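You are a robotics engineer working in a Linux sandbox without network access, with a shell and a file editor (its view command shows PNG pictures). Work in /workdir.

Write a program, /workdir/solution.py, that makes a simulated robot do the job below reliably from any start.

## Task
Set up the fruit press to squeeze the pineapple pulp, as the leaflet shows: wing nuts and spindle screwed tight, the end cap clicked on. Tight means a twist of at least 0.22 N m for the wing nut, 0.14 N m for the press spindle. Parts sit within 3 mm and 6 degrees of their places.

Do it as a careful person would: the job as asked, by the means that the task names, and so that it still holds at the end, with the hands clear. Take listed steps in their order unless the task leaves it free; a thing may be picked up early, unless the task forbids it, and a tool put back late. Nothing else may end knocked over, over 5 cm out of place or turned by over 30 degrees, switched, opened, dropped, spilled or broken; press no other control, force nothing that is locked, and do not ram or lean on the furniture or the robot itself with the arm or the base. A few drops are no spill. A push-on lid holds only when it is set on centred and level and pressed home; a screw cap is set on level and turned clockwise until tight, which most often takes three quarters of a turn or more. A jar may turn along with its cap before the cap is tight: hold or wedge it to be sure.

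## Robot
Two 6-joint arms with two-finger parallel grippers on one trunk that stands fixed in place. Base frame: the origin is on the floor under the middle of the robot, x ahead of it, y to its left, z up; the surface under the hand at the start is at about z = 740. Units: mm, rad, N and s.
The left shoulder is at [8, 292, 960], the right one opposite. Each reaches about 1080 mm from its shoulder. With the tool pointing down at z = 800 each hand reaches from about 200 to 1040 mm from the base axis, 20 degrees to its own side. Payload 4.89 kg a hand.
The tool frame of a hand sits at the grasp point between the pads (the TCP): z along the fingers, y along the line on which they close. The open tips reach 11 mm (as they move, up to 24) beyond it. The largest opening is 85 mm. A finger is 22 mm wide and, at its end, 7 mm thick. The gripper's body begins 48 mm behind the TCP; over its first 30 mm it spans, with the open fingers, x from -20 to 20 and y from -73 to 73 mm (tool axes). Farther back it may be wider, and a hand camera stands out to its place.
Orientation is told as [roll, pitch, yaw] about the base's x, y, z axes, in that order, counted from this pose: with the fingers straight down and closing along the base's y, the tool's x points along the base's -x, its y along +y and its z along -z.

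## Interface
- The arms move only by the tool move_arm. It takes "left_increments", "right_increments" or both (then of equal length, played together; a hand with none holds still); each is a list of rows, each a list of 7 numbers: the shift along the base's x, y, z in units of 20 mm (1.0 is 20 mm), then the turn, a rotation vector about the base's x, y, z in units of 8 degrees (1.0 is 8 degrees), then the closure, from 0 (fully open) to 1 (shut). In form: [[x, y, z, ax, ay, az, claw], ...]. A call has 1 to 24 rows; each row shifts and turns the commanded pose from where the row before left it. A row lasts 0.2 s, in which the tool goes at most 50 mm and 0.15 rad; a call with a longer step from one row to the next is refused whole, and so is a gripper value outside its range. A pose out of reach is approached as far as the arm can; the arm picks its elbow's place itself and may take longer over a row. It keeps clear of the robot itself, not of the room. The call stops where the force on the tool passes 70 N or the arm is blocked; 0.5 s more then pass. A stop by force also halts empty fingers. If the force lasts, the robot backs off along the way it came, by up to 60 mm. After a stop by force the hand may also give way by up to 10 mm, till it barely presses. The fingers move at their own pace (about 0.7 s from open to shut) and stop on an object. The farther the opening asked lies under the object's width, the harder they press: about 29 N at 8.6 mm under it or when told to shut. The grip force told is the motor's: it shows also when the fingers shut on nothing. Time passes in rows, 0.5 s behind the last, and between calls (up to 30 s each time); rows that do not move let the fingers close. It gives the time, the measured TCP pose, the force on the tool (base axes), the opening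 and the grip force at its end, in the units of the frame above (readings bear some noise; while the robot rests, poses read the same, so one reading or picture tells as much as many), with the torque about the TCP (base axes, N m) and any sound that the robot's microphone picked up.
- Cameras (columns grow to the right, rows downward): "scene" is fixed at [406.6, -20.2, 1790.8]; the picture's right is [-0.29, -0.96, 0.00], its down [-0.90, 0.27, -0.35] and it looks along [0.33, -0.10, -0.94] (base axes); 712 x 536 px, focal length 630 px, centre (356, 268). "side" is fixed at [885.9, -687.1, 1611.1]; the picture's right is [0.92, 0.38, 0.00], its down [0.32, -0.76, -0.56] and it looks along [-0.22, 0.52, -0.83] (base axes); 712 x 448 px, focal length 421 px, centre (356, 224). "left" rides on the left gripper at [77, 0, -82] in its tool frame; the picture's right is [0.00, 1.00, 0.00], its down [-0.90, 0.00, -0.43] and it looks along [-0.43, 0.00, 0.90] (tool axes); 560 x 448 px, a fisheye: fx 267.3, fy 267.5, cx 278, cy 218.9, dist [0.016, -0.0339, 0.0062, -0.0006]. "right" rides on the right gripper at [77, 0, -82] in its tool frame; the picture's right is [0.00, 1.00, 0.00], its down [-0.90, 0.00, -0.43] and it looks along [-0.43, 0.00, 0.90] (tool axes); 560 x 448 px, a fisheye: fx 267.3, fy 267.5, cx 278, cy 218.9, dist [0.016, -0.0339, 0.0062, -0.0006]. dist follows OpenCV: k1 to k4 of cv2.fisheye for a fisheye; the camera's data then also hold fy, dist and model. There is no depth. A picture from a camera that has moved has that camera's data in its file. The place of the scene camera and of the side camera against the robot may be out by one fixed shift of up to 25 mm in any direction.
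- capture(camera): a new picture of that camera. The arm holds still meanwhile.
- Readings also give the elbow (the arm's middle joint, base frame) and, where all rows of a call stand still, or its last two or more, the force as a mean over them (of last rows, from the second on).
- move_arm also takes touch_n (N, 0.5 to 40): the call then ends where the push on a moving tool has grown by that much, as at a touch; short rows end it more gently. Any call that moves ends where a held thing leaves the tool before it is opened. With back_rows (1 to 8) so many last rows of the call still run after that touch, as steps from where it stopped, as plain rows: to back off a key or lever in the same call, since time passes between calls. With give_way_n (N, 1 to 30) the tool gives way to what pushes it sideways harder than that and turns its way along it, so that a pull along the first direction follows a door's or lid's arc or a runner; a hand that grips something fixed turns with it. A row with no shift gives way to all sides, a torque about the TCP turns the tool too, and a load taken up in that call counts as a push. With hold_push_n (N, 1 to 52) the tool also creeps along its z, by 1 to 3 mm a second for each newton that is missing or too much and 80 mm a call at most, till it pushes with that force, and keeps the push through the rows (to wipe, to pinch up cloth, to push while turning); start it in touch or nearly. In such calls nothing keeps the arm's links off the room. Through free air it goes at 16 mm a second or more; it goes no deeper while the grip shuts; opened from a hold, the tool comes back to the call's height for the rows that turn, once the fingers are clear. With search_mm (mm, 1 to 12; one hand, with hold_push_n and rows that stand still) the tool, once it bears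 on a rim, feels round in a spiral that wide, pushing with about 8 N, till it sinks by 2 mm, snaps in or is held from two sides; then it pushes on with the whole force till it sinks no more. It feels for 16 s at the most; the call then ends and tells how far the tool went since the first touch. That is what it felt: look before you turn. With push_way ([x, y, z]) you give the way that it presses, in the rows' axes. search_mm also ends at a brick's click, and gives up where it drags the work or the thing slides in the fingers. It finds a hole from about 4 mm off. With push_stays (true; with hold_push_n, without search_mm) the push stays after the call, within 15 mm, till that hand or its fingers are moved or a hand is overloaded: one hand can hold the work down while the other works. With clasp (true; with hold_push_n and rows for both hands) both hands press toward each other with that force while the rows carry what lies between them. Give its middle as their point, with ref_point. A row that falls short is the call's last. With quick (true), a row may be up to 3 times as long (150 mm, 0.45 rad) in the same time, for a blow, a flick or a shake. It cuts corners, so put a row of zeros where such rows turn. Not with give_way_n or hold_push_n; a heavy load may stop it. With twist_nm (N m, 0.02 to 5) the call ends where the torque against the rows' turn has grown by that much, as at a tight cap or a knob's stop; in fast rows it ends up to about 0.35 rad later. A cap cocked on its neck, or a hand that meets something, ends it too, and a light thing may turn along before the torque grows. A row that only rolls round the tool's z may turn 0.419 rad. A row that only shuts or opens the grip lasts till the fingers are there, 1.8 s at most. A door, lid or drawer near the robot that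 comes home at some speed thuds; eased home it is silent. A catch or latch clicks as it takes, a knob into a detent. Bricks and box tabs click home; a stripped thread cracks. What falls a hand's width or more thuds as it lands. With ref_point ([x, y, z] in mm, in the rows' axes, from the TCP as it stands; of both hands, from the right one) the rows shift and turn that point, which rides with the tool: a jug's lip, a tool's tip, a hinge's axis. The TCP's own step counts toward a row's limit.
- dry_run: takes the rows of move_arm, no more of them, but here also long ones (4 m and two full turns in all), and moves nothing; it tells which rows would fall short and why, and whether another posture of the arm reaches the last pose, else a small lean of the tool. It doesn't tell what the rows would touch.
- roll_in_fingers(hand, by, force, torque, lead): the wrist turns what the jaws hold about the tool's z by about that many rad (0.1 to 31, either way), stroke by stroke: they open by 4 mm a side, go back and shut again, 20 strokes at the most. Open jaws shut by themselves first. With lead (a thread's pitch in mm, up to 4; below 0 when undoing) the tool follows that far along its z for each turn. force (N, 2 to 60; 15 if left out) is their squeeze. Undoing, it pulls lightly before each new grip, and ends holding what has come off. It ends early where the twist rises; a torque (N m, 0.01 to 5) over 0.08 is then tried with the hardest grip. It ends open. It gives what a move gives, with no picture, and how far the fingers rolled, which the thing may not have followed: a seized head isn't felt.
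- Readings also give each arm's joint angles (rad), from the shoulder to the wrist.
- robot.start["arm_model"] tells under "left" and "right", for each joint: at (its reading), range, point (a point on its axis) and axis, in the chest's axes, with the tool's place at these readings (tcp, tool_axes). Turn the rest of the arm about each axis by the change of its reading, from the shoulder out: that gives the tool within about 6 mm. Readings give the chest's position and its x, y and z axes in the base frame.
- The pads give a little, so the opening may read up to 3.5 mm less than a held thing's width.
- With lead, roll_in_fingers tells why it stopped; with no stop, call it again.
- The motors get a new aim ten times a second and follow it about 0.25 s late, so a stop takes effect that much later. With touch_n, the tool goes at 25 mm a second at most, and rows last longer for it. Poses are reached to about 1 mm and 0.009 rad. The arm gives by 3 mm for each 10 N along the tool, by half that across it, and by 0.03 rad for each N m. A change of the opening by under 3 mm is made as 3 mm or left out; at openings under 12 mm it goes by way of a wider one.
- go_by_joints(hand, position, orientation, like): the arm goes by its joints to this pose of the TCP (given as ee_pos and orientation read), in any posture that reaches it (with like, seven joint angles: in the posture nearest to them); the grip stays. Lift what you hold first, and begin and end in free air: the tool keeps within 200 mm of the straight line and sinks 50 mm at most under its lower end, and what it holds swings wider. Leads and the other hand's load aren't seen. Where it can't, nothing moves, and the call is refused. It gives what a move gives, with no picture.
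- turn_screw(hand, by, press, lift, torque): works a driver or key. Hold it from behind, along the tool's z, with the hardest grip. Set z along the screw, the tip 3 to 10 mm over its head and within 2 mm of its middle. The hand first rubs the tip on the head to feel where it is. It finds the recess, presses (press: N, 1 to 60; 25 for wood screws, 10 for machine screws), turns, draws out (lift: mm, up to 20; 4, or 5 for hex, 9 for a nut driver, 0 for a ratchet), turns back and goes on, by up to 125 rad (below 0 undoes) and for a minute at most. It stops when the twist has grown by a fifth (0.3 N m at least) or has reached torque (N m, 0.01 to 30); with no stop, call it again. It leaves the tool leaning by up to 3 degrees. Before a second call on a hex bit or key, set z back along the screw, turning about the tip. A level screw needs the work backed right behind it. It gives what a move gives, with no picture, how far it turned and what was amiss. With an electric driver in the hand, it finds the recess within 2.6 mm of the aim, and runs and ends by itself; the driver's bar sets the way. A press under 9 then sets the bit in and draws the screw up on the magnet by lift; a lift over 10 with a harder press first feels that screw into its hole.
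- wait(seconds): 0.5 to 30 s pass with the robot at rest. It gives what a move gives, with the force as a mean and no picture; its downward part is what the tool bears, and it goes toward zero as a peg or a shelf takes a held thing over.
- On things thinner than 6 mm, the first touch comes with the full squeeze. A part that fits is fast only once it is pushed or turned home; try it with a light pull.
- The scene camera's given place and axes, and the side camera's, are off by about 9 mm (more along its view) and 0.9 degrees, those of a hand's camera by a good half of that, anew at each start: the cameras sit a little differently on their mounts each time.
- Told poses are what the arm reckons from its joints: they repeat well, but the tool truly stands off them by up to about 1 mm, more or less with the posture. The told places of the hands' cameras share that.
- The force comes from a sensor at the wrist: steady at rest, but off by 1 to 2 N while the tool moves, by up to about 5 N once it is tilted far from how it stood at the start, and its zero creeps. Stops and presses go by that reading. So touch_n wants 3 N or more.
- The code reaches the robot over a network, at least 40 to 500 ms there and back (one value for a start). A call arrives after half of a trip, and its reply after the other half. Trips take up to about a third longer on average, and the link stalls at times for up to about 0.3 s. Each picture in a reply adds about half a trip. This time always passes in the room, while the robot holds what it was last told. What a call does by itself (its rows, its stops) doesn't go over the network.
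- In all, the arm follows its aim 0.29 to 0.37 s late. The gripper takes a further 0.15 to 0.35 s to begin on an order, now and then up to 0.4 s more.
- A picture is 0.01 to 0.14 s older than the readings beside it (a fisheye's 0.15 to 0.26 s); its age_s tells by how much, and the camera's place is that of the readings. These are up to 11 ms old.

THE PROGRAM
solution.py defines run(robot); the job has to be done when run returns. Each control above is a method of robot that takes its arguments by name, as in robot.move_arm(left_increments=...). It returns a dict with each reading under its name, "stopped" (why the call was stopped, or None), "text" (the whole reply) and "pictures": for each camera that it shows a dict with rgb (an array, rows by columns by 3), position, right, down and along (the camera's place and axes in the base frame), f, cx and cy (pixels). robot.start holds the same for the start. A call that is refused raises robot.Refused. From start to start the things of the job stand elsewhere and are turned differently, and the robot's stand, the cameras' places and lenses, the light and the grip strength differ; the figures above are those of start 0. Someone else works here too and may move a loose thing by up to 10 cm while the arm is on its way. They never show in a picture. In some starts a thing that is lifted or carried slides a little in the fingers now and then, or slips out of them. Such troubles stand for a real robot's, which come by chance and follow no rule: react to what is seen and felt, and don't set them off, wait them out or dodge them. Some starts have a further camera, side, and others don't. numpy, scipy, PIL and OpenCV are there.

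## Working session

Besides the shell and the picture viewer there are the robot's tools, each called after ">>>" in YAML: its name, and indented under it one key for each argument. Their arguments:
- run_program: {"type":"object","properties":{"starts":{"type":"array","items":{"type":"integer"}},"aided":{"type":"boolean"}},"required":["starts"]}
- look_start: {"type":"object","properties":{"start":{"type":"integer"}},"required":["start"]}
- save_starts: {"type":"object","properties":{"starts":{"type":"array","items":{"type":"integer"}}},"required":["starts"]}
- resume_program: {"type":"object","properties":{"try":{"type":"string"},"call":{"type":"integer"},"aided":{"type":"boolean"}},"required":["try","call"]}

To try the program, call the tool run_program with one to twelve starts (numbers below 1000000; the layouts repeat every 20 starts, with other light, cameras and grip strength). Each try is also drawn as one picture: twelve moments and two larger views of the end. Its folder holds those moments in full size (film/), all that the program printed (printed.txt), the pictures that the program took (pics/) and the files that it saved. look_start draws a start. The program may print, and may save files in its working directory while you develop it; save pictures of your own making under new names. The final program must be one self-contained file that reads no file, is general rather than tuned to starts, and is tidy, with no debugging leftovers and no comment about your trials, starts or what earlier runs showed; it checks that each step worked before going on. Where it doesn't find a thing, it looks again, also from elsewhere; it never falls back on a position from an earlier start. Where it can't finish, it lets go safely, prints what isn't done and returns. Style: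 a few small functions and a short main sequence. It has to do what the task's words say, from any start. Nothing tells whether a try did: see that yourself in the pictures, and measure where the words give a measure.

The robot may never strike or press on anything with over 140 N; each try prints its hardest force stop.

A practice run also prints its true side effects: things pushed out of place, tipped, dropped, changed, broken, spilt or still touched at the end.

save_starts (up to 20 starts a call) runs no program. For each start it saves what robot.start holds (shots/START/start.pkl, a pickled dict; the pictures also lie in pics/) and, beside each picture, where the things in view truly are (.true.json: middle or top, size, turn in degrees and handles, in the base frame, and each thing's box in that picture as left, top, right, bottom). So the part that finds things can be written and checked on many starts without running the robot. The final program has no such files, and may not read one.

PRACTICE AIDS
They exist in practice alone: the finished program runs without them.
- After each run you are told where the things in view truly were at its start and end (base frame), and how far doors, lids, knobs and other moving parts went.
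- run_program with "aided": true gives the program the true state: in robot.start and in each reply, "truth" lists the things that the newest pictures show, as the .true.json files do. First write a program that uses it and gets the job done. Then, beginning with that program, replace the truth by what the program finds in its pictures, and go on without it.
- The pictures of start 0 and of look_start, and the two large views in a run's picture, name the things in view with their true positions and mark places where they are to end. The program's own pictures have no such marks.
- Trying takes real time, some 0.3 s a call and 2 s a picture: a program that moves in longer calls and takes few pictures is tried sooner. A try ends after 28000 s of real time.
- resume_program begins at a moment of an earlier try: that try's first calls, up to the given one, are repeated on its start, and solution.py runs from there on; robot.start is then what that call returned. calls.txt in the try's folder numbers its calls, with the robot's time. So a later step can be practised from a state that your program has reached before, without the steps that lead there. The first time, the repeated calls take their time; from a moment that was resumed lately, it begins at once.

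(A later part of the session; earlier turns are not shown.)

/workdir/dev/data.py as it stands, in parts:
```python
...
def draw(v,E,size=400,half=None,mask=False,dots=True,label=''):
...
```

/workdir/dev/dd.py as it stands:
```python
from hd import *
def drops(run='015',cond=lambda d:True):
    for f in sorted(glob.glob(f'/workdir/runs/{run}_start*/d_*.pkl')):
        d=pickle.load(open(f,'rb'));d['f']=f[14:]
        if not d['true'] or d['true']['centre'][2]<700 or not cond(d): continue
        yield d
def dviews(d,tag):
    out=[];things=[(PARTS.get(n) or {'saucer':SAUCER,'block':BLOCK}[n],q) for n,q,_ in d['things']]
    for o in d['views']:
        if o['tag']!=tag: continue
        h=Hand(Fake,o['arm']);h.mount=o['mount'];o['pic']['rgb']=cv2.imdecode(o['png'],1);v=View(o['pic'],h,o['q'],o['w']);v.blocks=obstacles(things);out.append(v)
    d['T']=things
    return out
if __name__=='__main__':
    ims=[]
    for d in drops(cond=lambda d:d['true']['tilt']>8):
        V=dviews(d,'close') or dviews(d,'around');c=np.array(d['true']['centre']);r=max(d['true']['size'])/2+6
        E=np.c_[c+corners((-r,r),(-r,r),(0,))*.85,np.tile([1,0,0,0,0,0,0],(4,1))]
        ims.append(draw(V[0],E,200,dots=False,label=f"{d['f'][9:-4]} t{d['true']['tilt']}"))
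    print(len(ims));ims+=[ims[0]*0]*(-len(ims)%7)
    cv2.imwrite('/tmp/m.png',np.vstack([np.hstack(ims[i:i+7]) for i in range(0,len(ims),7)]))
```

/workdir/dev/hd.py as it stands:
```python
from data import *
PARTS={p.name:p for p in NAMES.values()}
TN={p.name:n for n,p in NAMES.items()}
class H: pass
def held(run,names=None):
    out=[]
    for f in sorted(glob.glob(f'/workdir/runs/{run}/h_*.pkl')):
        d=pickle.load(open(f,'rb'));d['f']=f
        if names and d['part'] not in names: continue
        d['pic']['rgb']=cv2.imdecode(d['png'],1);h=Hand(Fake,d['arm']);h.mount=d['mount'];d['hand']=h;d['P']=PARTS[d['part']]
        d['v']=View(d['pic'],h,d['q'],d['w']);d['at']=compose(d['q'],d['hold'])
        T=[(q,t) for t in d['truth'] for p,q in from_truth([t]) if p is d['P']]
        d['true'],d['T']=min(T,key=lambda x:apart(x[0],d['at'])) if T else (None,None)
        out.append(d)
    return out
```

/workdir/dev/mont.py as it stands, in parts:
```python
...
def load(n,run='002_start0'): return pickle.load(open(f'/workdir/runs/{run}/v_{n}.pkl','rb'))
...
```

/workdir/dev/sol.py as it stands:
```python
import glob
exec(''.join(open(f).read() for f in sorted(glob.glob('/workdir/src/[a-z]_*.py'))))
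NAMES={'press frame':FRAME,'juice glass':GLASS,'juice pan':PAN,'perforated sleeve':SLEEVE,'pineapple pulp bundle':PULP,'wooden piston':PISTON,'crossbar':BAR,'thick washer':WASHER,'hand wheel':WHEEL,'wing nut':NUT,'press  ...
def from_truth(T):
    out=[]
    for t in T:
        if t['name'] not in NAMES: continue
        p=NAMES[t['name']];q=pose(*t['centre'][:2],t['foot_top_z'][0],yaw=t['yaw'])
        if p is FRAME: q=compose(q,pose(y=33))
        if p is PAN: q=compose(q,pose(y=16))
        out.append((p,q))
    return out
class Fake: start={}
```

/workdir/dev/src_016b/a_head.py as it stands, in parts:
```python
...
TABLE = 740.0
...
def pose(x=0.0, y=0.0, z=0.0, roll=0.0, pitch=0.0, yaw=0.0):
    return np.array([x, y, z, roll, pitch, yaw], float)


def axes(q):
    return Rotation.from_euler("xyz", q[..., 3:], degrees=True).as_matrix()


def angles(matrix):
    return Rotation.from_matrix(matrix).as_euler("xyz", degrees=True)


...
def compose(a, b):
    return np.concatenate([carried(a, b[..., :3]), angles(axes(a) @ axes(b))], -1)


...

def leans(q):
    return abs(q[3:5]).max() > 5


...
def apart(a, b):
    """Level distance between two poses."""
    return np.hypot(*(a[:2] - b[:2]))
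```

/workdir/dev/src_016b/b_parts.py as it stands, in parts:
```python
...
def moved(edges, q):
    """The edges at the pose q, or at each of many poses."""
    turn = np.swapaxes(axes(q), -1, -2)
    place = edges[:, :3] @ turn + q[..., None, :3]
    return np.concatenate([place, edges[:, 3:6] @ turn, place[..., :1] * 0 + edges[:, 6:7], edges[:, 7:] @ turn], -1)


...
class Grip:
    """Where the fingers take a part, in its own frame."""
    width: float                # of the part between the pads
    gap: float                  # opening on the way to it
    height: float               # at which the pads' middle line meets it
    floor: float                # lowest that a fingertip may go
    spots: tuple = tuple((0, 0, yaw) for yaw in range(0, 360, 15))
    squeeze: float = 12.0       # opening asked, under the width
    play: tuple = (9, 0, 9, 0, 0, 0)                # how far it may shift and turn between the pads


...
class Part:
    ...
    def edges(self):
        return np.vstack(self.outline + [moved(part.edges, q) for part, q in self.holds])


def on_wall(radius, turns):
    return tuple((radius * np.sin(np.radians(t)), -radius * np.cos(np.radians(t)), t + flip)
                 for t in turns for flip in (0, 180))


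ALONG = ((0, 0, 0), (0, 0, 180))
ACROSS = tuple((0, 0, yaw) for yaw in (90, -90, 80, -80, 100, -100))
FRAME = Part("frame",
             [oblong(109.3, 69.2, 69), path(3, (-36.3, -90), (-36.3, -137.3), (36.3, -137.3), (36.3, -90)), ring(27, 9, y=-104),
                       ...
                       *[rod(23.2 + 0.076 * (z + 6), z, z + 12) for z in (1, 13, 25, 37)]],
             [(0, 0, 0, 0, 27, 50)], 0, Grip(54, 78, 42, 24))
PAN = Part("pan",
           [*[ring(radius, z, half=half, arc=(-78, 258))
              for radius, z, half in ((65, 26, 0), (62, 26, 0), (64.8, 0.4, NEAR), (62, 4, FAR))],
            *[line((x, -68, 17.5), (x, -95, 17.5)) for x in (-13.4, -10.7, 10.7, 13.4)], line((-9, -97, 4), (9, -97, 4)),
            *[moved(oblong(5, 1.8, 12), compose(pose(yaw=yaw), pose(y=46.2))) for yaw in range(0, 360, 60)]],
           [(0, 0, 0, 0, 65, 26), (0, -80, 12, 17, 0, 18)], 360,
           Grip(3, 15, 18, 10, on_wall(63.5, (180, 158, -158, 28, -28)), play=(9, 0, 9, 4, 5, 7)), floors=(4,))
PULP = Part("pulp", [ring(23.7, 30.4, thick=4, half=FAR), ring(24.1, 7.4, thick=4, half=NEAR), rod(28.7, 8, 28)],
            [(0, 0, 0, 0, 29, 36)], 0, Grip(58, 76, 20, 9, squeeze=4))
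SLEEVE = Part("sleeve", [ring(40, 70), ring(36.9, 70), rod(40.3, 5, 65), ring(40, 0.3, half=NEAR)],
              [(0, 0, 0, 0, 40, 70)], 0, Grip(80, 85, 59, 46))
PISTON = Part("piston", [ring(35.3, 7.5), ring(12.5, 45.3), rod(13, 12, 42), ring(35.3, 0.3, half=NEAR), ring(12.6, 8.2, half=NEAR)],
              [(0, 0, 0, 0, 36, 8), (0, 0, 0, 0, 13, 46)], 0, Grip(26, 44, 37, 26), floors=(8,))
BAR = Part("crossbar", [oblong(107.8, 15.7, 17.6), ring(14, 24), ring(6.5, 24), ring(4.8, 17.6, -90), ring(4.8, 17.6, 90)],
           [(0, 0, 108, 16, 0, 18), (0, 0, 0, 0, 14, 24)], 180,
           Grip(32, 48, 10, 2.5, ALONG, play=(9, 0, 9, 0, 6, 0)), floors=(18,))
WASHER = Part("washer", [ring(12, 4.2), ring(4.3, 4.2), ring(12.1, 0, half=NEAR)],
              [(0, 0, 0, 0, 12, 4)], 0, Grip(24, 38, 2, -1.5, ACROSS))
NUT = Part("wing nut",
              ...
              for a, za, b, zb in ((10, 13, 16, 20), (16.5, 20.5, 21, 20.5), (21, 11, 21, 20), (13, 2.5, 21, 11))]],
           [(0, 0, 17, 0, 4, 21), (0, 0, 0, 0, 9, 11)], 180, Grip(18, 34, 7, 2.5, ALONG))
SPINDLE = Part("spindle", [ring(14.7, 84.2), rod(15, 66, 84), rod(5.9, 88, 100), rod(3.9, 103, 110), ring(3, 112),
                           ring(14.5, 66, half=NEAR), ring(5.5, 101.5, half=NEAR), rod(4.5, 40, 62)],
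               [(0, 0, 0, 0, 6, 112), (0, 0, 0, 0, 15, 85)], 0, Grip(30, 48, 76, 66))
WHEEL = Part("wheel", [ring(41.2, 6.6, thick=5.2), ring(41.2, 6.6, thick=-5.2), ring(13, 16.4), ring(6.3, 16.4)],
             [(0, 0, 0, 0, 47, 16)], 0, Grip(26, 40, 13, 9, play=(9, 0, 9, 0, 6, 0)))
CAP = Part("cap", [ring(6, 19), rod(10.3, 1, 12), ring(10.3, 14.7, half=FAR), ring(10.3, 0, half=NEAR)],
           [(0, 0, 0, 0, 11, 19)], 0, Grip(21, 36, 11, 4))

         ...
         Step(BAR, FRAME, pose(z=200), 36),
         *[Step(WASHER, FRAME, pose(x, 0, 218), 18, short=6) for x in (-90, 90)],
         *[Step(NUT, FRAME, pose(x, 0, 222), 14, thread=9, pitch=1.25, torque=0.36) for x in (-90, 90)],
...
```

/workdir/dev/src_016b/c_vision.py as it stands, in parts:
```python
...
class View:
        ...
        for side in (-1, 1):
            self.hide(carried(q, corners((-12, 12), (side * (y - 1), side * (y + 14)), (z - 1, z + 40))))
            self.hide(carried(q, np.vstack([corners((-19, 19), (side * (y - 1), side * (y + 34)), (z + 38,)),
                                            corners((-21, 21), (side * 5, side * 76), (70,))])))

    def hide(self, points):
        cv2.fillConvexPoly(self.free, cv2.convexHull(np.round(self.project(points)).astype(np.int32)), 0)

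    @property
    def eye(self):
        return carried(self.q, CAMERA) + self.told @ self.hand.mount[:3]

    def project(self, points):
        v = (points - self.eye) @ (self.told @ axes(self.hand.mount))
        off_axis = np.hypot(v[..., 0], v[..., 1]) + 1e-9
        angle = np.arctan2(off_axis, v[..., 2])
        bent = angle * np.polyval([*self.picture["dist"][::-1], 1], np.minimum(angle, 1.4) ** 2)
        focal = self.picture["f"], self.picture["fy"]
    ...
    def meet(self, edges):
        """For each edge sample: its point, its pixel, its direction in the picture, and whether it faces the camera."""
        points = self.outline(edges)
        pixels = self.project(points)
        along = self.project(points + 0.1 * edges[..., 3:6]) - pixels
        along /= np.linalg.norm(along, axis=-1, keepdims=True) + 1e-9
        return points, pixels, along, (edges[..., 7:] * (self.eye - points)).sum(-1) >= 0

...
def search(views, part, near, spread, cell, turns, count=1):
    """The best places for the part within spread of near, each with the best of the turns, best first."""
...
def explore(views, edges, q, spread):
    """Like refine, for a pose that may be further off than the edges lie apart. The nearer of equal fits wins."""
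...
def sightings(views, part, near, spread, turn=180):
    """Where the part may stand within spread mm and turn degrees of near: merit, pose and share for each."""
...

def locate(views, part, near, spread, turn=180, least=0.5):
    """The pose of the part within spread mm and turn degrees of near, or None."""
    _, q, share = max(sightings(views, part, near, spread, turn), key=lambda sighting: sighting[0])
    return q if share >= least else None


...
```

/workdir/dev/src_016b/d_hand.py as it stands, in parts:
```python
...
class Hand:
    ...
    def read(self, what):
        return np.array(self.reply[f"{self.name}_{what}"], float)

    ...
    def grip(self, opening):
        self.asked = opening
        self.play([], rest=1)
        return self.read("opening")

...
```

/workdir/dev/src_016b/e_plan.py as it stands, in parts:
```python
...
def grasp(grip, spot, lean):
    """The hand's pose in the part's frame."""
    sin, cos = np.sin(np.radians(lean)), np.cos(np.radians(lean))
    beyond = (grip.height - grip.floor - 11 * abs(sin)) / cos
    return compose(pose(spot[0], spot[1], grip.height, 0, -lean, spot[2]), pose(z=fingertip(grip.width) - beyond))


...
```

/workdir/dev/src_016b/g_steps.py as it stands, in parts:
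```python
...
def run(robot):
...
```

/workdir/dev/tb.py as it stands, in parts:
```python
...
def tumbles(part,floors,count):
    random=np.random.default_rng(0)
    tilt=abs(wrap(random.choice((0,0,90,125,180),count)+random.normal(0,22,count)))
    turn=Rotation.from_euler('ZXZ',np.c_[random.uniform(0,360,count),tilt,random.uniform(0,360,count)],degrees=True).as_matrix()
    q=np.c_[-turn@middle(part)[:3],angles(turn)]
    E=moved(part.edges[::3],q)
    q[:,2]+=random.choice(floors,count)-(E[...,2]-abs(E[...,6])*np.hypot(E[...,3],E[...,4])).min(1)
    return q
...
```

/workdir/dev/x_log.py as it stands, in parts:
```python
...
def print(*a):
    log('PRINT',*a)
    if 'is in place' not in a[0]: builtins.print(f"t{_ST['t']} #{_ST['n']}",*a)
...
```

View /workdir/start0/pics/000_side.png

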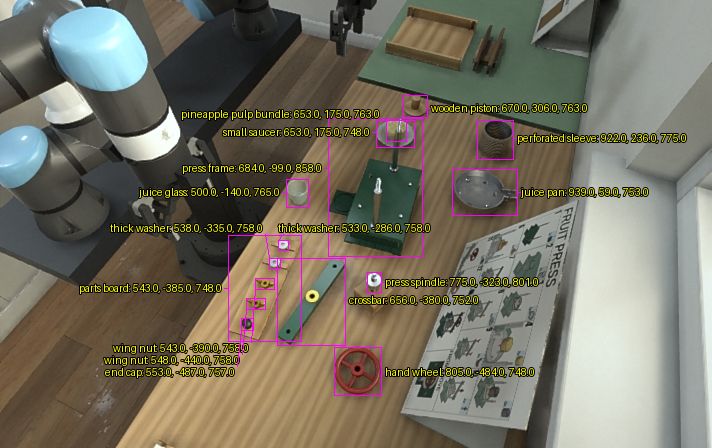

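```bash
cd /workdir
python3 - <<'E'
import re
def sub(f,a,b,n=1):
    s=open(f).read();assert s.count(a)>=1,(f,a);assert n==0 or s.count(a)==n,(f,a,s.count(a));open(f,'w').write(s.replace(a,b))
B='src/b_parts.py'
sub(B,'''    floor: float                # lowest that a fingertip may go
''','''    depth: float                # how far the fingertips reach beyond that
    floor: float                # lowest that the corner of a leaning fingertip may go
''')
sub(B,'Grip(54, 78, 42, 24)','Grip(54, 78, 42, 18, 12)')
sub(B,'Grip(3, 15, 18, 10, on_wall','Grip(3, 15, 18, 8, 6, on_wall')
sub(B,'Grip(58, 76, 20, 9, squeeze=4)','Grip(58, 76, 20, 11, 4, squeeze=4)')
sub(B,'Grip(80, 85, 59, 46)','Grip(80, 85, 59, 13, 30)')
sub(B,'Grip(26, 44, 37, 26)','Grip(26, 44, 37, 11, 12)')
sub(B,'Grip(32, 48, 10, 2.5, ALONG','Grip(32, 48, 10, 7.5, 1.5, ALONG')
sub(B,'Grip(24, 38, 2, -1.5, ACROSS)','Grip(24, 38, 2, 3.5, -6, ACROSS)')
sub(B,'Grip(18, 34, 7, 2.5, ALONG)','Grip(18, 34, 7, 4.5, 1.5, ALONG)')
sub(B,'Grip(30, 48, 76, 66)','Grip(30, 48, 76, 10, 64)')
sub(B,'Grip(26, 40, 13, 9, play','Grip(26, 40, 13, 4, 9, play')
sub(B,'Grip(21, 36, 11, 4)','Grip(21, 36, 11, 7, 2)')
sub(B,'18, short=6) for x','18, short=9) for x')
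sub('src/e_plan.py','beyond = (grip.height - grip.floor - 11 * abs(sin)) / cos','beyond = min(grip.depth, (grip.height - grip.floor - 11 * abs(sin)) / cos)')
E
grep -n "washer" runs/016_start2[0-9]/log.txt | grep "==\|lowered" | cut -c10-140 | head -30
```

```text
start20/log.txt:241:== washer at [534 -285 756 0 0 -84]: right grasp[0.0 0.0 23.1 0.0 0.0 80.0] yaw -54
start20/log.txt:264:   lowered washer True off[-0.1 0.1 1.2 0.0 0.0 0.2]
start20/log.txt:273:== washer at [539 -335 756 0 0 -84]: right grasp[0.0 0.0 23.1 0.0 0.0 80.0] yaw -69
start20/log.txt:296:   lowered washer True off[0.2 -0.1 1.0 -0.1 -0.2 0.3]
start21/log.txt:238:== washer at [563 -220 756 0 0 -85]: right grasp[0.0 0.0 23.1 0.0 0.0 100.0] yaw -74
start21/log.txt:261:   lowered washer True off[0.3 -0.4 0.5 0.0 -0.1 0.1]
start21/log.txt:270:== washer at [568 -269 756 0 0 -85]: right grasp[0.0 0.0 23.1 0.0 0.0 90.0] yaw -74
start21/log.txt:293:   lowered washer True off[-0.4 -0.1 0.5 -0.2 -0.1 -0.0]
start22/log.txt:238:== washer at [534 -336 756 0 0 -96]: right grasp[0.0 0.0 23.1 0.0 0.0 100.0] yaw -80
start22/log.txt:261:   lowered washer True off[-0.0 0.2 1.3 0.0 0.0 0.2]
start22/log.txt:270:== washer at [528 -386 756 0 0 -96]: right grasp[0.0 0.0 23.1 0.0 0.0 80.0] yaw -80
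start22/log.txt:294:   lowered washer True off[-1.2 -0.1 5.7 -0.1 -0.1 -0.1]
start23/log.txt:240:== washer at [506 -354 756 0 0 -88]: right grasp[0.0 0.0 23.1 0.0 0.0 80.0] yaw 282
start23/log.txt:263:   lowered washer True off[0.0 0.5 1.4 -0.2 -0.4 -0.2]
start23/log.txt:272:== washer at [508 -404 756 0 0 -88]: right grasp[0.0 0.0 23.1 0.0 0.0 80.0] yaw 297
start23/log.txt:295:   lowered washer True off[0.1 -0.1 1.4 0.0 0.1 0.1]
start24/log.txt:238:== washer at [527 -283 756 0 0 -93]: right grasp[0.0 0.0 23.1 0.0 0.0 100.0] yaw -72
start24/log.txt:261:   lowered washer True off[-0.1 0.2 1.0 -0.1 0.2 -0.2]
start24/log.txt:270:== washer at [524 -333 756 0 0 -93]: right grasp[0.0 0.0 23.1 0.0 0.0 90.0] yaw -57
start24/log.txt:293:   lowered washer True off[0.3 -0.4 1.0 0.0 0.1 -0.0]
start25/log.txt:238:== washer at [577 -293 756 0 0 -92]: right grasp[0.0 0.0 23.1 0.0 0.0 100.0] yaw -79
start25/log.txt:261:   lowered washer True off[-0.3 0.1 0.8 -0.1 0.2 -0.0]
start25/log.txt:270:== washer at [575 -343 756 0 0 -92]: right grasp[0.0 0.0 23.1 0.0 0.0 90.0] yaw -79
start25/log.txt:293:   lowered washer True off[-0.1 0.6 0.7 0.0 -0.1 0.2]
start26/log.txt:239:== washer at [556 -260 756 0 0 -100]: right grasp[0.0 0.0 23.1 0.0 0.0 100.0] yaw -82
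start26/log.txt:262:   lowered washer True off[0.2 0.4 0.8 -0.1 0.1 -0.2]
start26/log.txt:271:== washer at [548 -309 756 0 0 -100]: right grasp[0.0 0.0 23.1 0.0 0.0 100.0] yaw 263
start26/log.txt:294:   lowered washer True off[-0.3 -0.2 0.8 0.1 -0.2 0.4]
start27/log.txt:238:== washer at [421 -220 756 0 0 -81]: right grasp[0.0 0.0 23.1 0.0 0.0 100.0] yaw -72
start27/log.txt:261:   lowered washer True off[0.6 0.3 0.8 -0.3 -0.1 -0.0]
```

```bash
cd /workdir; python3 - <<'E'
def sub(f,a,b,n=1):
    s=open(f).read();assert s.count(a)>=1,(f,a);assert n==0 or s.count(a)==n,(f,a,s.count(a));open(f,'w').write(s.replace(a,b))
A,B,C,D,E,F,G=[f'src/{n}.py' for n in('a_head','b_parts','c_vision','d_hand','e_plan','f_bench','g_steps')]
sub(A,'''def leans(q):
    return abs(q[3:5]).max() > 5
''','''def tilt(q):
    return np.degrees(np.arccos(np.clip(axes(q)[2, 2], -1, 1)))


def leans(q):
    return tilt(q) > 5
''')
sub(B,'''        return np.vstack(self.outline + [moved(part.edges, q) for part, q in self.holds])
''','''        return np.vstack(self.outline + [moved(part.edges, q) for part, q in self.holds])

    @cached_property
    def middle(self):
        return pose(z=max(block[5] for block in self.blocks) / 2)

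    def lowest(self, q):
        """Height of its lowest point at the pose q, or at each of many poses."""
        edges = moved(self.edges[::3], q)
        return np.minimum(q[..., 2], (edges[..., 2] - abs(edges[..., 6]) * np.hypot(edges[..., 3], edges[..., 4])).min(-1))
''')
sub(C,'''    @property
    def eye(self):''','''    def discount(self, edges):
        """Masks out edges that are accounted for."""
        _, pixels, along, facing = self.meet(edges)
        strokes = np.stack([pixels - 2 * along, pixels + 2 * along], 1)[facing]
        cv2.polylines(self.free, np.round(strokes).astype(np.int32), False, 0, 2)

    @property
    def eye(self):''')
sub(C,'''def locate(views,''','''def tumbles(part, floors):
    """A sample of the ways in which the part may lean or lie on the floors, with its middle over the origin."""
    random, count = np.random.default_rng(0), 6000 if part.period else 1500
    spin, way = random.uniform(0, 360, (2, count))
    slope = random.normal(0, 1, count) * (25, 12)[0] + 90 * (random.random(count) < 0.3)
    turns = Rotation.from_euler("zxz", np.c_[spin, slope, way], degrees=True).as_matrix()
    poses = np.c_[-turns @ part.middle[:3], angles(turns)]
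    poses[:, 2] += random.choice(floors, count) - part.lowest(poses)
    return poses


def sightings_askew(views, part, near, spread, floors, count=4):
    """Like sightings, for a part that does not stand upright."""
    spread = np.broadcast_to(spread, 2)
    cell = float(np.clip(max(part.size / 15, spread.max() / 100), 1.5, 4))
    places = search(views, part, pose(*near[:2]), spread, cell, tumbles(part, floors), count)
    edges, turn = moved(part.edges, -part.middle), 400 / max(part.size, part.middle[2])
    fits = [explore(views, edges, compose(q, part.middle), (4, 4, 8, turn, turn, 25 * (part.period > 0))) for _, q in places]
    return [(score + share, compose(q, -part.middle), share) for (score, _), (q, share) in zip(places, fits)]


def locate(views,''')
E
cat > dev/rc.py <<'E'
from dd import *
import sys,time
from multiprocessing import Pool
def cands(V,P,near,spread,T):
    fl=sorted({TABLE}|{q[2]+z for p,q in T for z in p.floors if apart(q,near)<p.size+spread+10})
    for v in V:
        for p,q in T: v.discount(moved(np.vstack(p.outline),q))
    up=[(*s,'u') for z in fl for s in sightings(V,P,pose(*near[:2],z),spread)]
    return up+[(*s,'t') for s in sightings_askew(V,P,near,spread,fl,4 if spread>50 else 2)]
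def one(d):
    cv2.setNumThreads(1);t0=time.time();P=PARTS[d['part']];near=pose(*d['at'][:2],TABLE);c=np.array(d['true']['centre'])
    if apart(c,near)>135: near=pose(*(c[:2]+(60,-50)),TABLE)
    V=dviews(d,'around');A=cands(V,P,near,140,d['T']);V=dviews(d,'close')
    C=cands(V,P,pose(*c[:2]+(5,-4),TABLE),22,d['T']) if V else []
    return dict(f=d['f'],part=d['part'],true=d['true'],A=A,C=C,t=time.time()-t0)
if __name__=='__main__':
    R=list(Pool(2).imap(one,drops()));pickle.dump(R,open('/tmp/rc.pkl','wb'));print(len(R),sum(r['t'] for r in R))
E
cd dev; timeout 570 python3 -c "
from rc import *
import cProfile,pstats
d=next(drops(cond=lambda d:d['true']['tilt']>8))
cProfile.run('r=one(d)','/tmp/p');pstats.Stats('/tmp/p').sort_stats('cumtime').print_stats(14)
print(r['part'],r['true'],[(round(m,2),q.round(0),round(s,2),k) for m,q,s,k in r['C']])
" | cut -c1-200 | tail -32
```

```text
Wed Dec 30 03:35:19 2026    /tmp/p

         3132271 function calls (3131286 primitive calls) in 8.909 seconds

   Ordered by: cumulative time
   List reduced from 353 to 14 due to restriction <14>

   ncalls  tottime  percall  cumtime  percall filename:lineno(function)
        1    0.000    0.000    8.909    8.909 {built-in method builtins.exec}
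        1    0.000    0.000    8.909    8.909 <string>:1(<module>)
        1    0.000    0.000    8.909    8.909 /workdir/dev/rc.py:10(one)
        2    0.000    0.000    8.853    4.427 /workdir/dev/rc.py:4(cands)
        2    0.002    0.001    7.647    3.823 <string>:469(sightings_askew)
        6    0.006    0.001    5.209    0.868 <string>:434(explore)
       36    0.004    0.000    3.689    0.102 <string>:414(refine)
     4432    0.012    0.000    2.638    0.001 <string>:427(<lambda>)


pulp {'name': 'pineapple pulp bundle', 'centre': [826.0, 365.0, 758.0], 'size': [58.0, 58.0, 36.0], 'yaw': 64.0, 'tilt': 180, 'foot_top_z': [740.0, 776.0]} [(np.float64(1.34), array([826., 365., 740.,
```

```bash
cd /workdir/dev; cat > rcs.py <<'E'
from sol import *
import pickle,sys
PARTS={p.name:p for p in NAMES.values()}
R=pickle.load(open('/tmp/rc.pkl','rb'));pen=float(sys.argv[1]) if len(sys.argv)>1 else .1
for r in sorted(R,key=lambda r:(r['part'],r['true']['tilt'])):
    P=PARTS[r['part']];c=np.array(r['true']['centre']);T=r['true']['tilt']
    if P is PAN: c=compose(pose(*c,yaw=r['true']['yaw']),pose(y=16))[:3]
    mid=lambda q:compose(q,P.middle)
    at=lambda s:apart(mid(s[1]),c)<max(8,P.size/4)
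    good=lambda s:at(s) and min(abs(tilt(s[1])-T),abs(180-tilt(s[1])-T) if P in(PULP,SLEEVE,WASHER) else 99)<9 and abs(mid(s[1])[2]-c[2])<3.5
    key=lambda s:-(s[0]-pen*(s[3]=='t'))
    A=sorted(r['A'],key=key);U=[]
    for s in A:
        if all(apart(mid(s[1]),mid(u[1]))>20 for u in U): U.append(s)
    k=[i for i,s in enumerate(U) if apart(mid(s[1]),c)<20]
    f=lambda s:f'{s[3]}{tilt(s[1]):.0f} {s[0]:.2f}/{s[2]:.2f}' if s else '-'
    C=sorted(r['C'],key=key);bg=next((s for s in C if good(s)),None);bb=next((s for s in C if not good(s)),None)
    ok=C and good(C[0])
    if T<6 and k[:1]==[0] and ok and C[0][3]=='u' and len(sys.argv)<3: continue
    print(f"{r['f'][9:-4]:8s}{P.name[:6]:7s}t{T:<4d}z{r['true']['foot_top_z'][0]-740:<3.0f} rank {k[0] if k else '-'} {f(U[k[0]]) if k else '-'} | close {'ok ' if ok else 'BAD'} good {f(bg)} bad {f(bb)}".replace('0.','.'))
E
timeout 575 python3 rc.py; python3 rcs.py
```

```text
Traceback (most recent call last):
  File "/workdir/dev/rcs.py", line 4, in <module>
    R=pickle.load(open('/tmp/rc.pkl','rb'));pen=float(sys.argv[1]) if len(sys.argv)>1 else .1
                  ~~~~^^^^^^^^^^^^^^^^^^^^
FileNotFoundError: [Errno 2] No such file or directory: '/tmp/rc.pkl'
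```

```bash
cd /workdir/dev; export OMP_NUM_THREADS=1 OPENBLAS_NUM_THREADS=1; (python3 rc.py; python3 rcs.py) 2>&1 | tail -80
```

```text
Still running in the background as job /tmp/bash_jobs.1000/efa2edb8fa82 (pid 6498).
```

```bash
cat /tmp/bash_jobs.1000/efa2edb8fa82/stdout | cut -c1-130; cat /tmp/bash_jobs.1000/efa2edb8fa82/stderr | tail -5
```

```text
98 1199.6596958637238
5/d_05  crossb t90  z70  rank - - | close BAD good - bad t93 1.20/.62
10/d_05 crossb t173 z-6  rank 0 u0 1.22/.64 | close BAD good - bad t102 1.36/.80
1/d_00  glass  t86  z-8  rank 0 t89 1.01/.49 | close BAD good - bad t95 .96/.47
17/d_01 pan    t5   z-1  rank 0 u0 1.05/.61 | close ok  good t5 1.30/.85 bad u0 .78/.35
0/d_04  piston t0   z0   rank 0 u0 1.47/.89 | close ok  good t1 1.31/.80 bad t23 .57/.23
1/d_04  piston t0   z0   rank 0 u0 1.55/.91 | close ok  good t1 1.41/.80 bad t25 .59/.23
1/d_02  pulp   t11  z-2  rank 0 t12 1.39/.86 | close ok  good t12 1.17/.68 bad u0 .85/.46
13/d_02 pulp   t94  z-14 rank 0 t159 .96/.46 | close BAD good - bad t62 .99/.57
0/d_02  pulp   t180 z0   rank 0 u0 1.43/.94 | close ok  good t2 1.48/.87 bad t174 .67/.41
17/d_02 pulp   t180 z0   rank 0 t4 1.63/.94 | close ok  good t4 1.39/.79 bad t21 .90/.61
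7/d_02  pulp   t180 z5   rank 0 u0 1.40/.83 | close ok  good u0 1.35/.87 bad u0 .78/.42
13/d_03 sleeve t28  z-8  rank 0 t28 1.20/.69 | close ok  good t28 1.20/.71 bad u0 .51/.25
0/d_03  sleeve t71  z-7  rank 0 t82 .81/.43 | close BAD good - bad t104 .63/.38
1/d_03  sleeve t89  z-8  rank 0 t91 1.22/.82 | close BAD good - bad t14 .48/.24
10/d_03 sleeve t90  z-10 rank 0 t90 1.18/.76 | close BAD good - bad t15 .47/.23
17/d_03 sleeve t90  z-12 rank 0 t90 1.12/.72 | close ok  good t90 .99/.65 bad t88 .56/.28
5/d_03  sleeve t90  z-1  rank 0 t76 .82/.42 | close ok  good t89 .97/.62 bad u0 .43/.25
7/d_03  sleeve t166 z-1  rank 0 t14 1.25/.83 | close BAD good t15 1.13/.69 bad t1 1.18/.59
1/d_10  spindl t0   z5   rank 0 u0 1.13/.70 | close ok  good t2 1.24/.79 bad u0 1.07/.73
17/d_10 spindl t4   z4   rank 0 u0 1.02/.62 | close ok  good t4 1.00/.66 bad u0 .57/.36
10/d_10 spindl t5   z3   rank 0 t4 1.20/.73 | close ok  good t6 1.07/.71 bad u0 .73/.42
3/d_10  spindl t82  z-15 rank 0 t83 .87/.56 | close ok  good t81 .86/.58 bad u0 .48/.40
5/d_10  spindl t82  z56  rank - - | close BAD good - bad t82 .73/.49
0/d_07  washer t28  z-2  rank 0 u0 1.58/.94 | close ok  good t27 1.45/.91 bad u0 .88/.36
10/d_11 wheel  t0   z0   rank 0 u0 1.51/.83 | close ok  good t1 1.50/.82 bad u0 .73/.31
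5/d_11  wheel  t0   z0   rank 0 u0 1.57/.82 | close ok  good t1 1.55/.82 bad t69 .74/.29
3/d_11  wheel  t180 z0   rank 0 u0 1.47/.82 | close BAD good - bad t2 1.26/.65
17/d_08 wing n t0   z8   rank 1 u0 .86/.57 | close ok  good u0 1.19/.76 bad u0 .76/.47
0/d_09  wing n t43  z-9  rank 1 t46 .87/.56 | close BAD good - bad t98 .69/.38
13/d_09 wing n t90  z1   rank 1 t95 .94/.58 | close BAD good - bad t80 .80/.46
1/d_09  wing n t125 z2   rank 2 u0 .69/.42 | close BAD good - bad t67 .75/.42
3/d_08  wing n t125 z-6  rank 1 t90 .82/.50 | close BAD good - bad t30 .80/.49
5/d_08  wing n t125 z2   rank 0 t86 .94/.54 | close BAD good - bad t90 .88/.48
10/d_09 wing n t127 z1   rank 0 u0 .76/.48 | close BAD good - bad t76 .89/.57
```

```bash
cd /workdir/dev; cat > rcv.py <<'E'
from dd import *
import sys
R={r['f']:r for r in pickle.load(open('/tmp/rc.pkl','rb'))}
ims=[]
for d in drops(cond=lambda d:d['f'][9:-4] in sys.argv[1:]):
    r=R[d['f']];P=PARTS[d['part']];c=np.array(d['true']['centre'])
    A=max([s for s in r['A'] if apart(compose(s[1],P.middle),c)<20],key=lambda s:s[0],default=None);C=max(r['C'],key=lambda s:s[0])
    row=[draw(v,moved(P.edges[::2],(A or C)[1]),230,label=d['f'][9:-4]+' A') for v in dviews(d,'around')[:2]]+[draw(v,moved(P.edges[::2],C[1]),230,half=None,mask=True,label='C') for v in dviews(d,'close')]
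    print(d['f'],[[t['centre'] for t in o['truth'] if t['name']==d['true']['name']] for o in d['views']])
    ims.append(np.hstack(row))
cv2.imwrite('/tmp/m.png',np.vstack(ims))
E
python3 rcv.py 1/d_00 13/d_02 0/d_03 1/d_03 10/d_03 | cut -c1-220
```

```text
015_start0/d_03.pkl [[[949.0, 157.0, 788.0]], [[949.0, 157.0, 788.0]], [[949.0, 157.0, 788.0]], [[949.0, 157.0, 788.0]], [[949.0, 157.0, 788.0]]]
015_start1/d_00.pkl [[[583.0, 79.0, 765.0]], [[583.0, 79.0, 765.0]], [[583.0, 79.0, 765.0]], [[583.0, 79.0, 765.0]], [[583.0, 79.0, 765.0]]]
015_start1/d_03.pkl [[[767.0, 513.0, 780.0]], [[767.0, 513.0, 780.0]], [[767.0, 513.0, 780.0]], [[767.0, 513.0, 780.0]], [[767.0, 513.0, 780.0]]]
015_start10/d_03.pkl [[[847.0, 379.0, 780.0]], [[847.0, 379.0, 780.0]], [[847.0, 379.0, 780.0]], [[847.0, 379.0, 780.0]], [[847.0, 379.0, 780.0]]]
015_start13/d_02.pkl [[[609.0, 171.0, 769.0]], [[609.0, 171.0, 769.0]], [[609.0, 171.0, 769.0]], [[609.0, 171.0, 769.0]], [[609.0, 171.0, 769.0]]]
```

View /tmp/m.png

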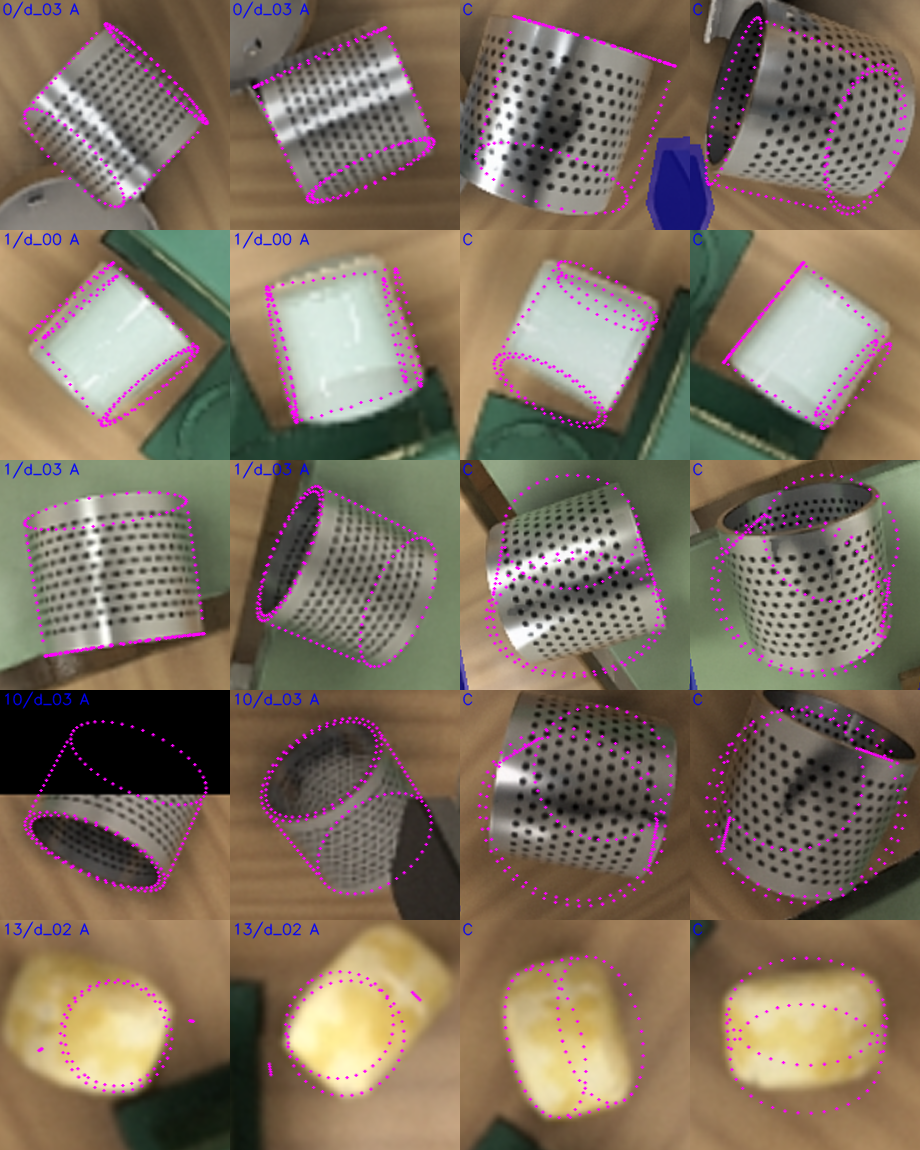

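```bash
cd /workdir; python3 - <<'E'
s=open('src/c_vision.py').read()
a=s.index('def tumbles(');b=s.index('def locate(')
s=s[:a]+'''def tumbles(part, floors):
    """Ways in which the part may lean or lie on the floors, with its middle over the origin, in groups of like ones."""
    random, count = np.random.default_rng(0), 6000 if part.period else 2400
    way = np.linspace(0, 720, count)
    slope = np.where(way < 360, random.uniform(0, 50, count), random.normal(85, 12, count))
    turns = Rotation.from_euler("zxz", np.c_[random.uniform(0, 360, count), slope, way], degrees=True).as_matrix()
    poses = np.c_[-turns @ part.middle[:3], angles(turns)]
    poses[:, 2] += random.choice(floors, count) - part.lowest(poses)
    return np.split(poses, 8)


def sightings_askew(views, part, near, spread, floors):
    """Like sightings, for a part that does not stand upright."""
    spread = np.broadcast_to(spread, 2)
    cell = float(np.clip(max(part.size / 15, spread.max() / 100), 1.5, 4))
    places = [place for turns in tumbles(part, floors) for place in search(views, part, pose(*near[:2]), spread, cell, turns)]
    edges, turn = moved(part.edges, -part.middle), 400 / max(part.size, part.middle[2])
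    fits = [explore(views, edges, compose(q, part.middle), (5, 5, 8, turn, turn, 25 * (part.period > 0))) for _, q in places]
    return [(score + share, compose(q, -part.middle), share) for (score, _), (q, share) in zip(places, fits)]


'''+s[b:]
open('src/c_vision.py','w').write(s)
s=open('dev/rc.py').read()
s=s.replace("fl,4 if spread>50 else 2)","fl)").replace("V=dviews(d,'close')\n","V=V+dviews(d,'close')\n").replace("drops())","drops(cond=lambda d:(d['true']['tilt']>8 or d['part'] in('wing nut','cap') and int(d['f'][9:-9])<4) and d['true']['tilt'] not in(173,180,125,127)))")
open('dev/rc.py','w').write(s)
E
cd dev; export OMP_NUM_THREADS=1 OPENBLAS_NUM_THREADS=1; timeout 570 python3 rc.py; python3 rcs.py .1 all
```

```text
21 829.1105301380157
0/d_12  cap    t0   z70  rank 0 u0 1.48/.94 | close ok  good u0 1.50/.95 bad t90 .86/.50
1/d_12  cap    t0   z8   rank 0 u0 1.48/.96 | close ok  good u0 1.53/.94 bad u0 .94/.51
5/d_05  crossb t90  z70  rank 3 t53 .69/.39 | close BAD good t90 1.02/.34 bad t101 1.15/.50
1/d_00  glass  t86  z-8  rank 0 t93 1.02/.49 | close BAD good t84 .98/.43 bad t90 1.00/.47
1/d_02  pulp   t11  z-2  rank 0 t14 1.40/.87 | close ok  good t11 1.39/.83 bad u0 1.03/.60
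13/d_02 pulp   t94  z-14 rank 0 t81 1.28/.93 | close ok  good t81 1.16/.80 bad t63 .90/.47
13/d_03 sleeve t28  z-8  rank 0 t28 1.20/.70 | close ok  good t28 1.20/.67 bad t10 .72/.36
0/d_03  sleeve t71  z-7  rank 0 t104 .98/.61 | close ok  good t104 .88/.54 bad t86 .75/.41
1/d_03  sleeve t89  z-8  rank 0 t91 1.23/.82 | close ok  good t90 1.02/.69 bad t9 .53/.29
10/d_03 sleeve t90  z-10 rank 0 t89 1.16/.76 | close ok  good t90 1.02/.66 bad t15 .63/.35
17/d_03 sleeve t90  z-12 rank 0 t90 1.13/.71 | close ok  good t90 1.11/.68 bad t4 .67/.36
5/d_03  sleeve t90  z-1  rank 0 t90 1.12/.71 | close ok  good t88 .87/.56 bad t17 .57/.27
7/d_03  sleeve t166 z-1  rank 0 t14 1.30/.84 | close ok  good t13 1.29/.77 bad u0 .98/.52
3/d_10  spindl t82  z-15 rank 0 t82 .91/.59 | close ok  good t81 .87/.55 bad t87 .58/.37
5/d_10  spindl t82  z56  rank 0 t79 .88/.63 | close ok  good t81 .91/.59 bad t41 .55/.36
0/d_07  washer t28  z-2  rank 0 u0 1.58/.94 | close ok  good t26 1.57/.89 bad u0 1.28/.64
0/d_08  wing n t0   z8   rank 0 u0 1.04/.67 | close ok  good u0 1.12/.69 bad u0 .76/.43
1/d_08  wing n t0   z0   rank 0 u0 1.13/.72 | close ok  good u0 1.15/.70 bad t88 .93/.52
3/d_09  wing n t0   z8   rank 0 u0 1.14/.73 | close ok  good u0 1.16/.72 bad u0 .81/.45
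0/d_09  wing n t43  z-9  rank 0 t49 1.06/.74 | close ok  good t45 .98/.71 bad t87 .60/.34
13/d_09 wing n t90  z1   rank 1 t94 .92/.56 | close BAD good - bad t95 .84/.46
```

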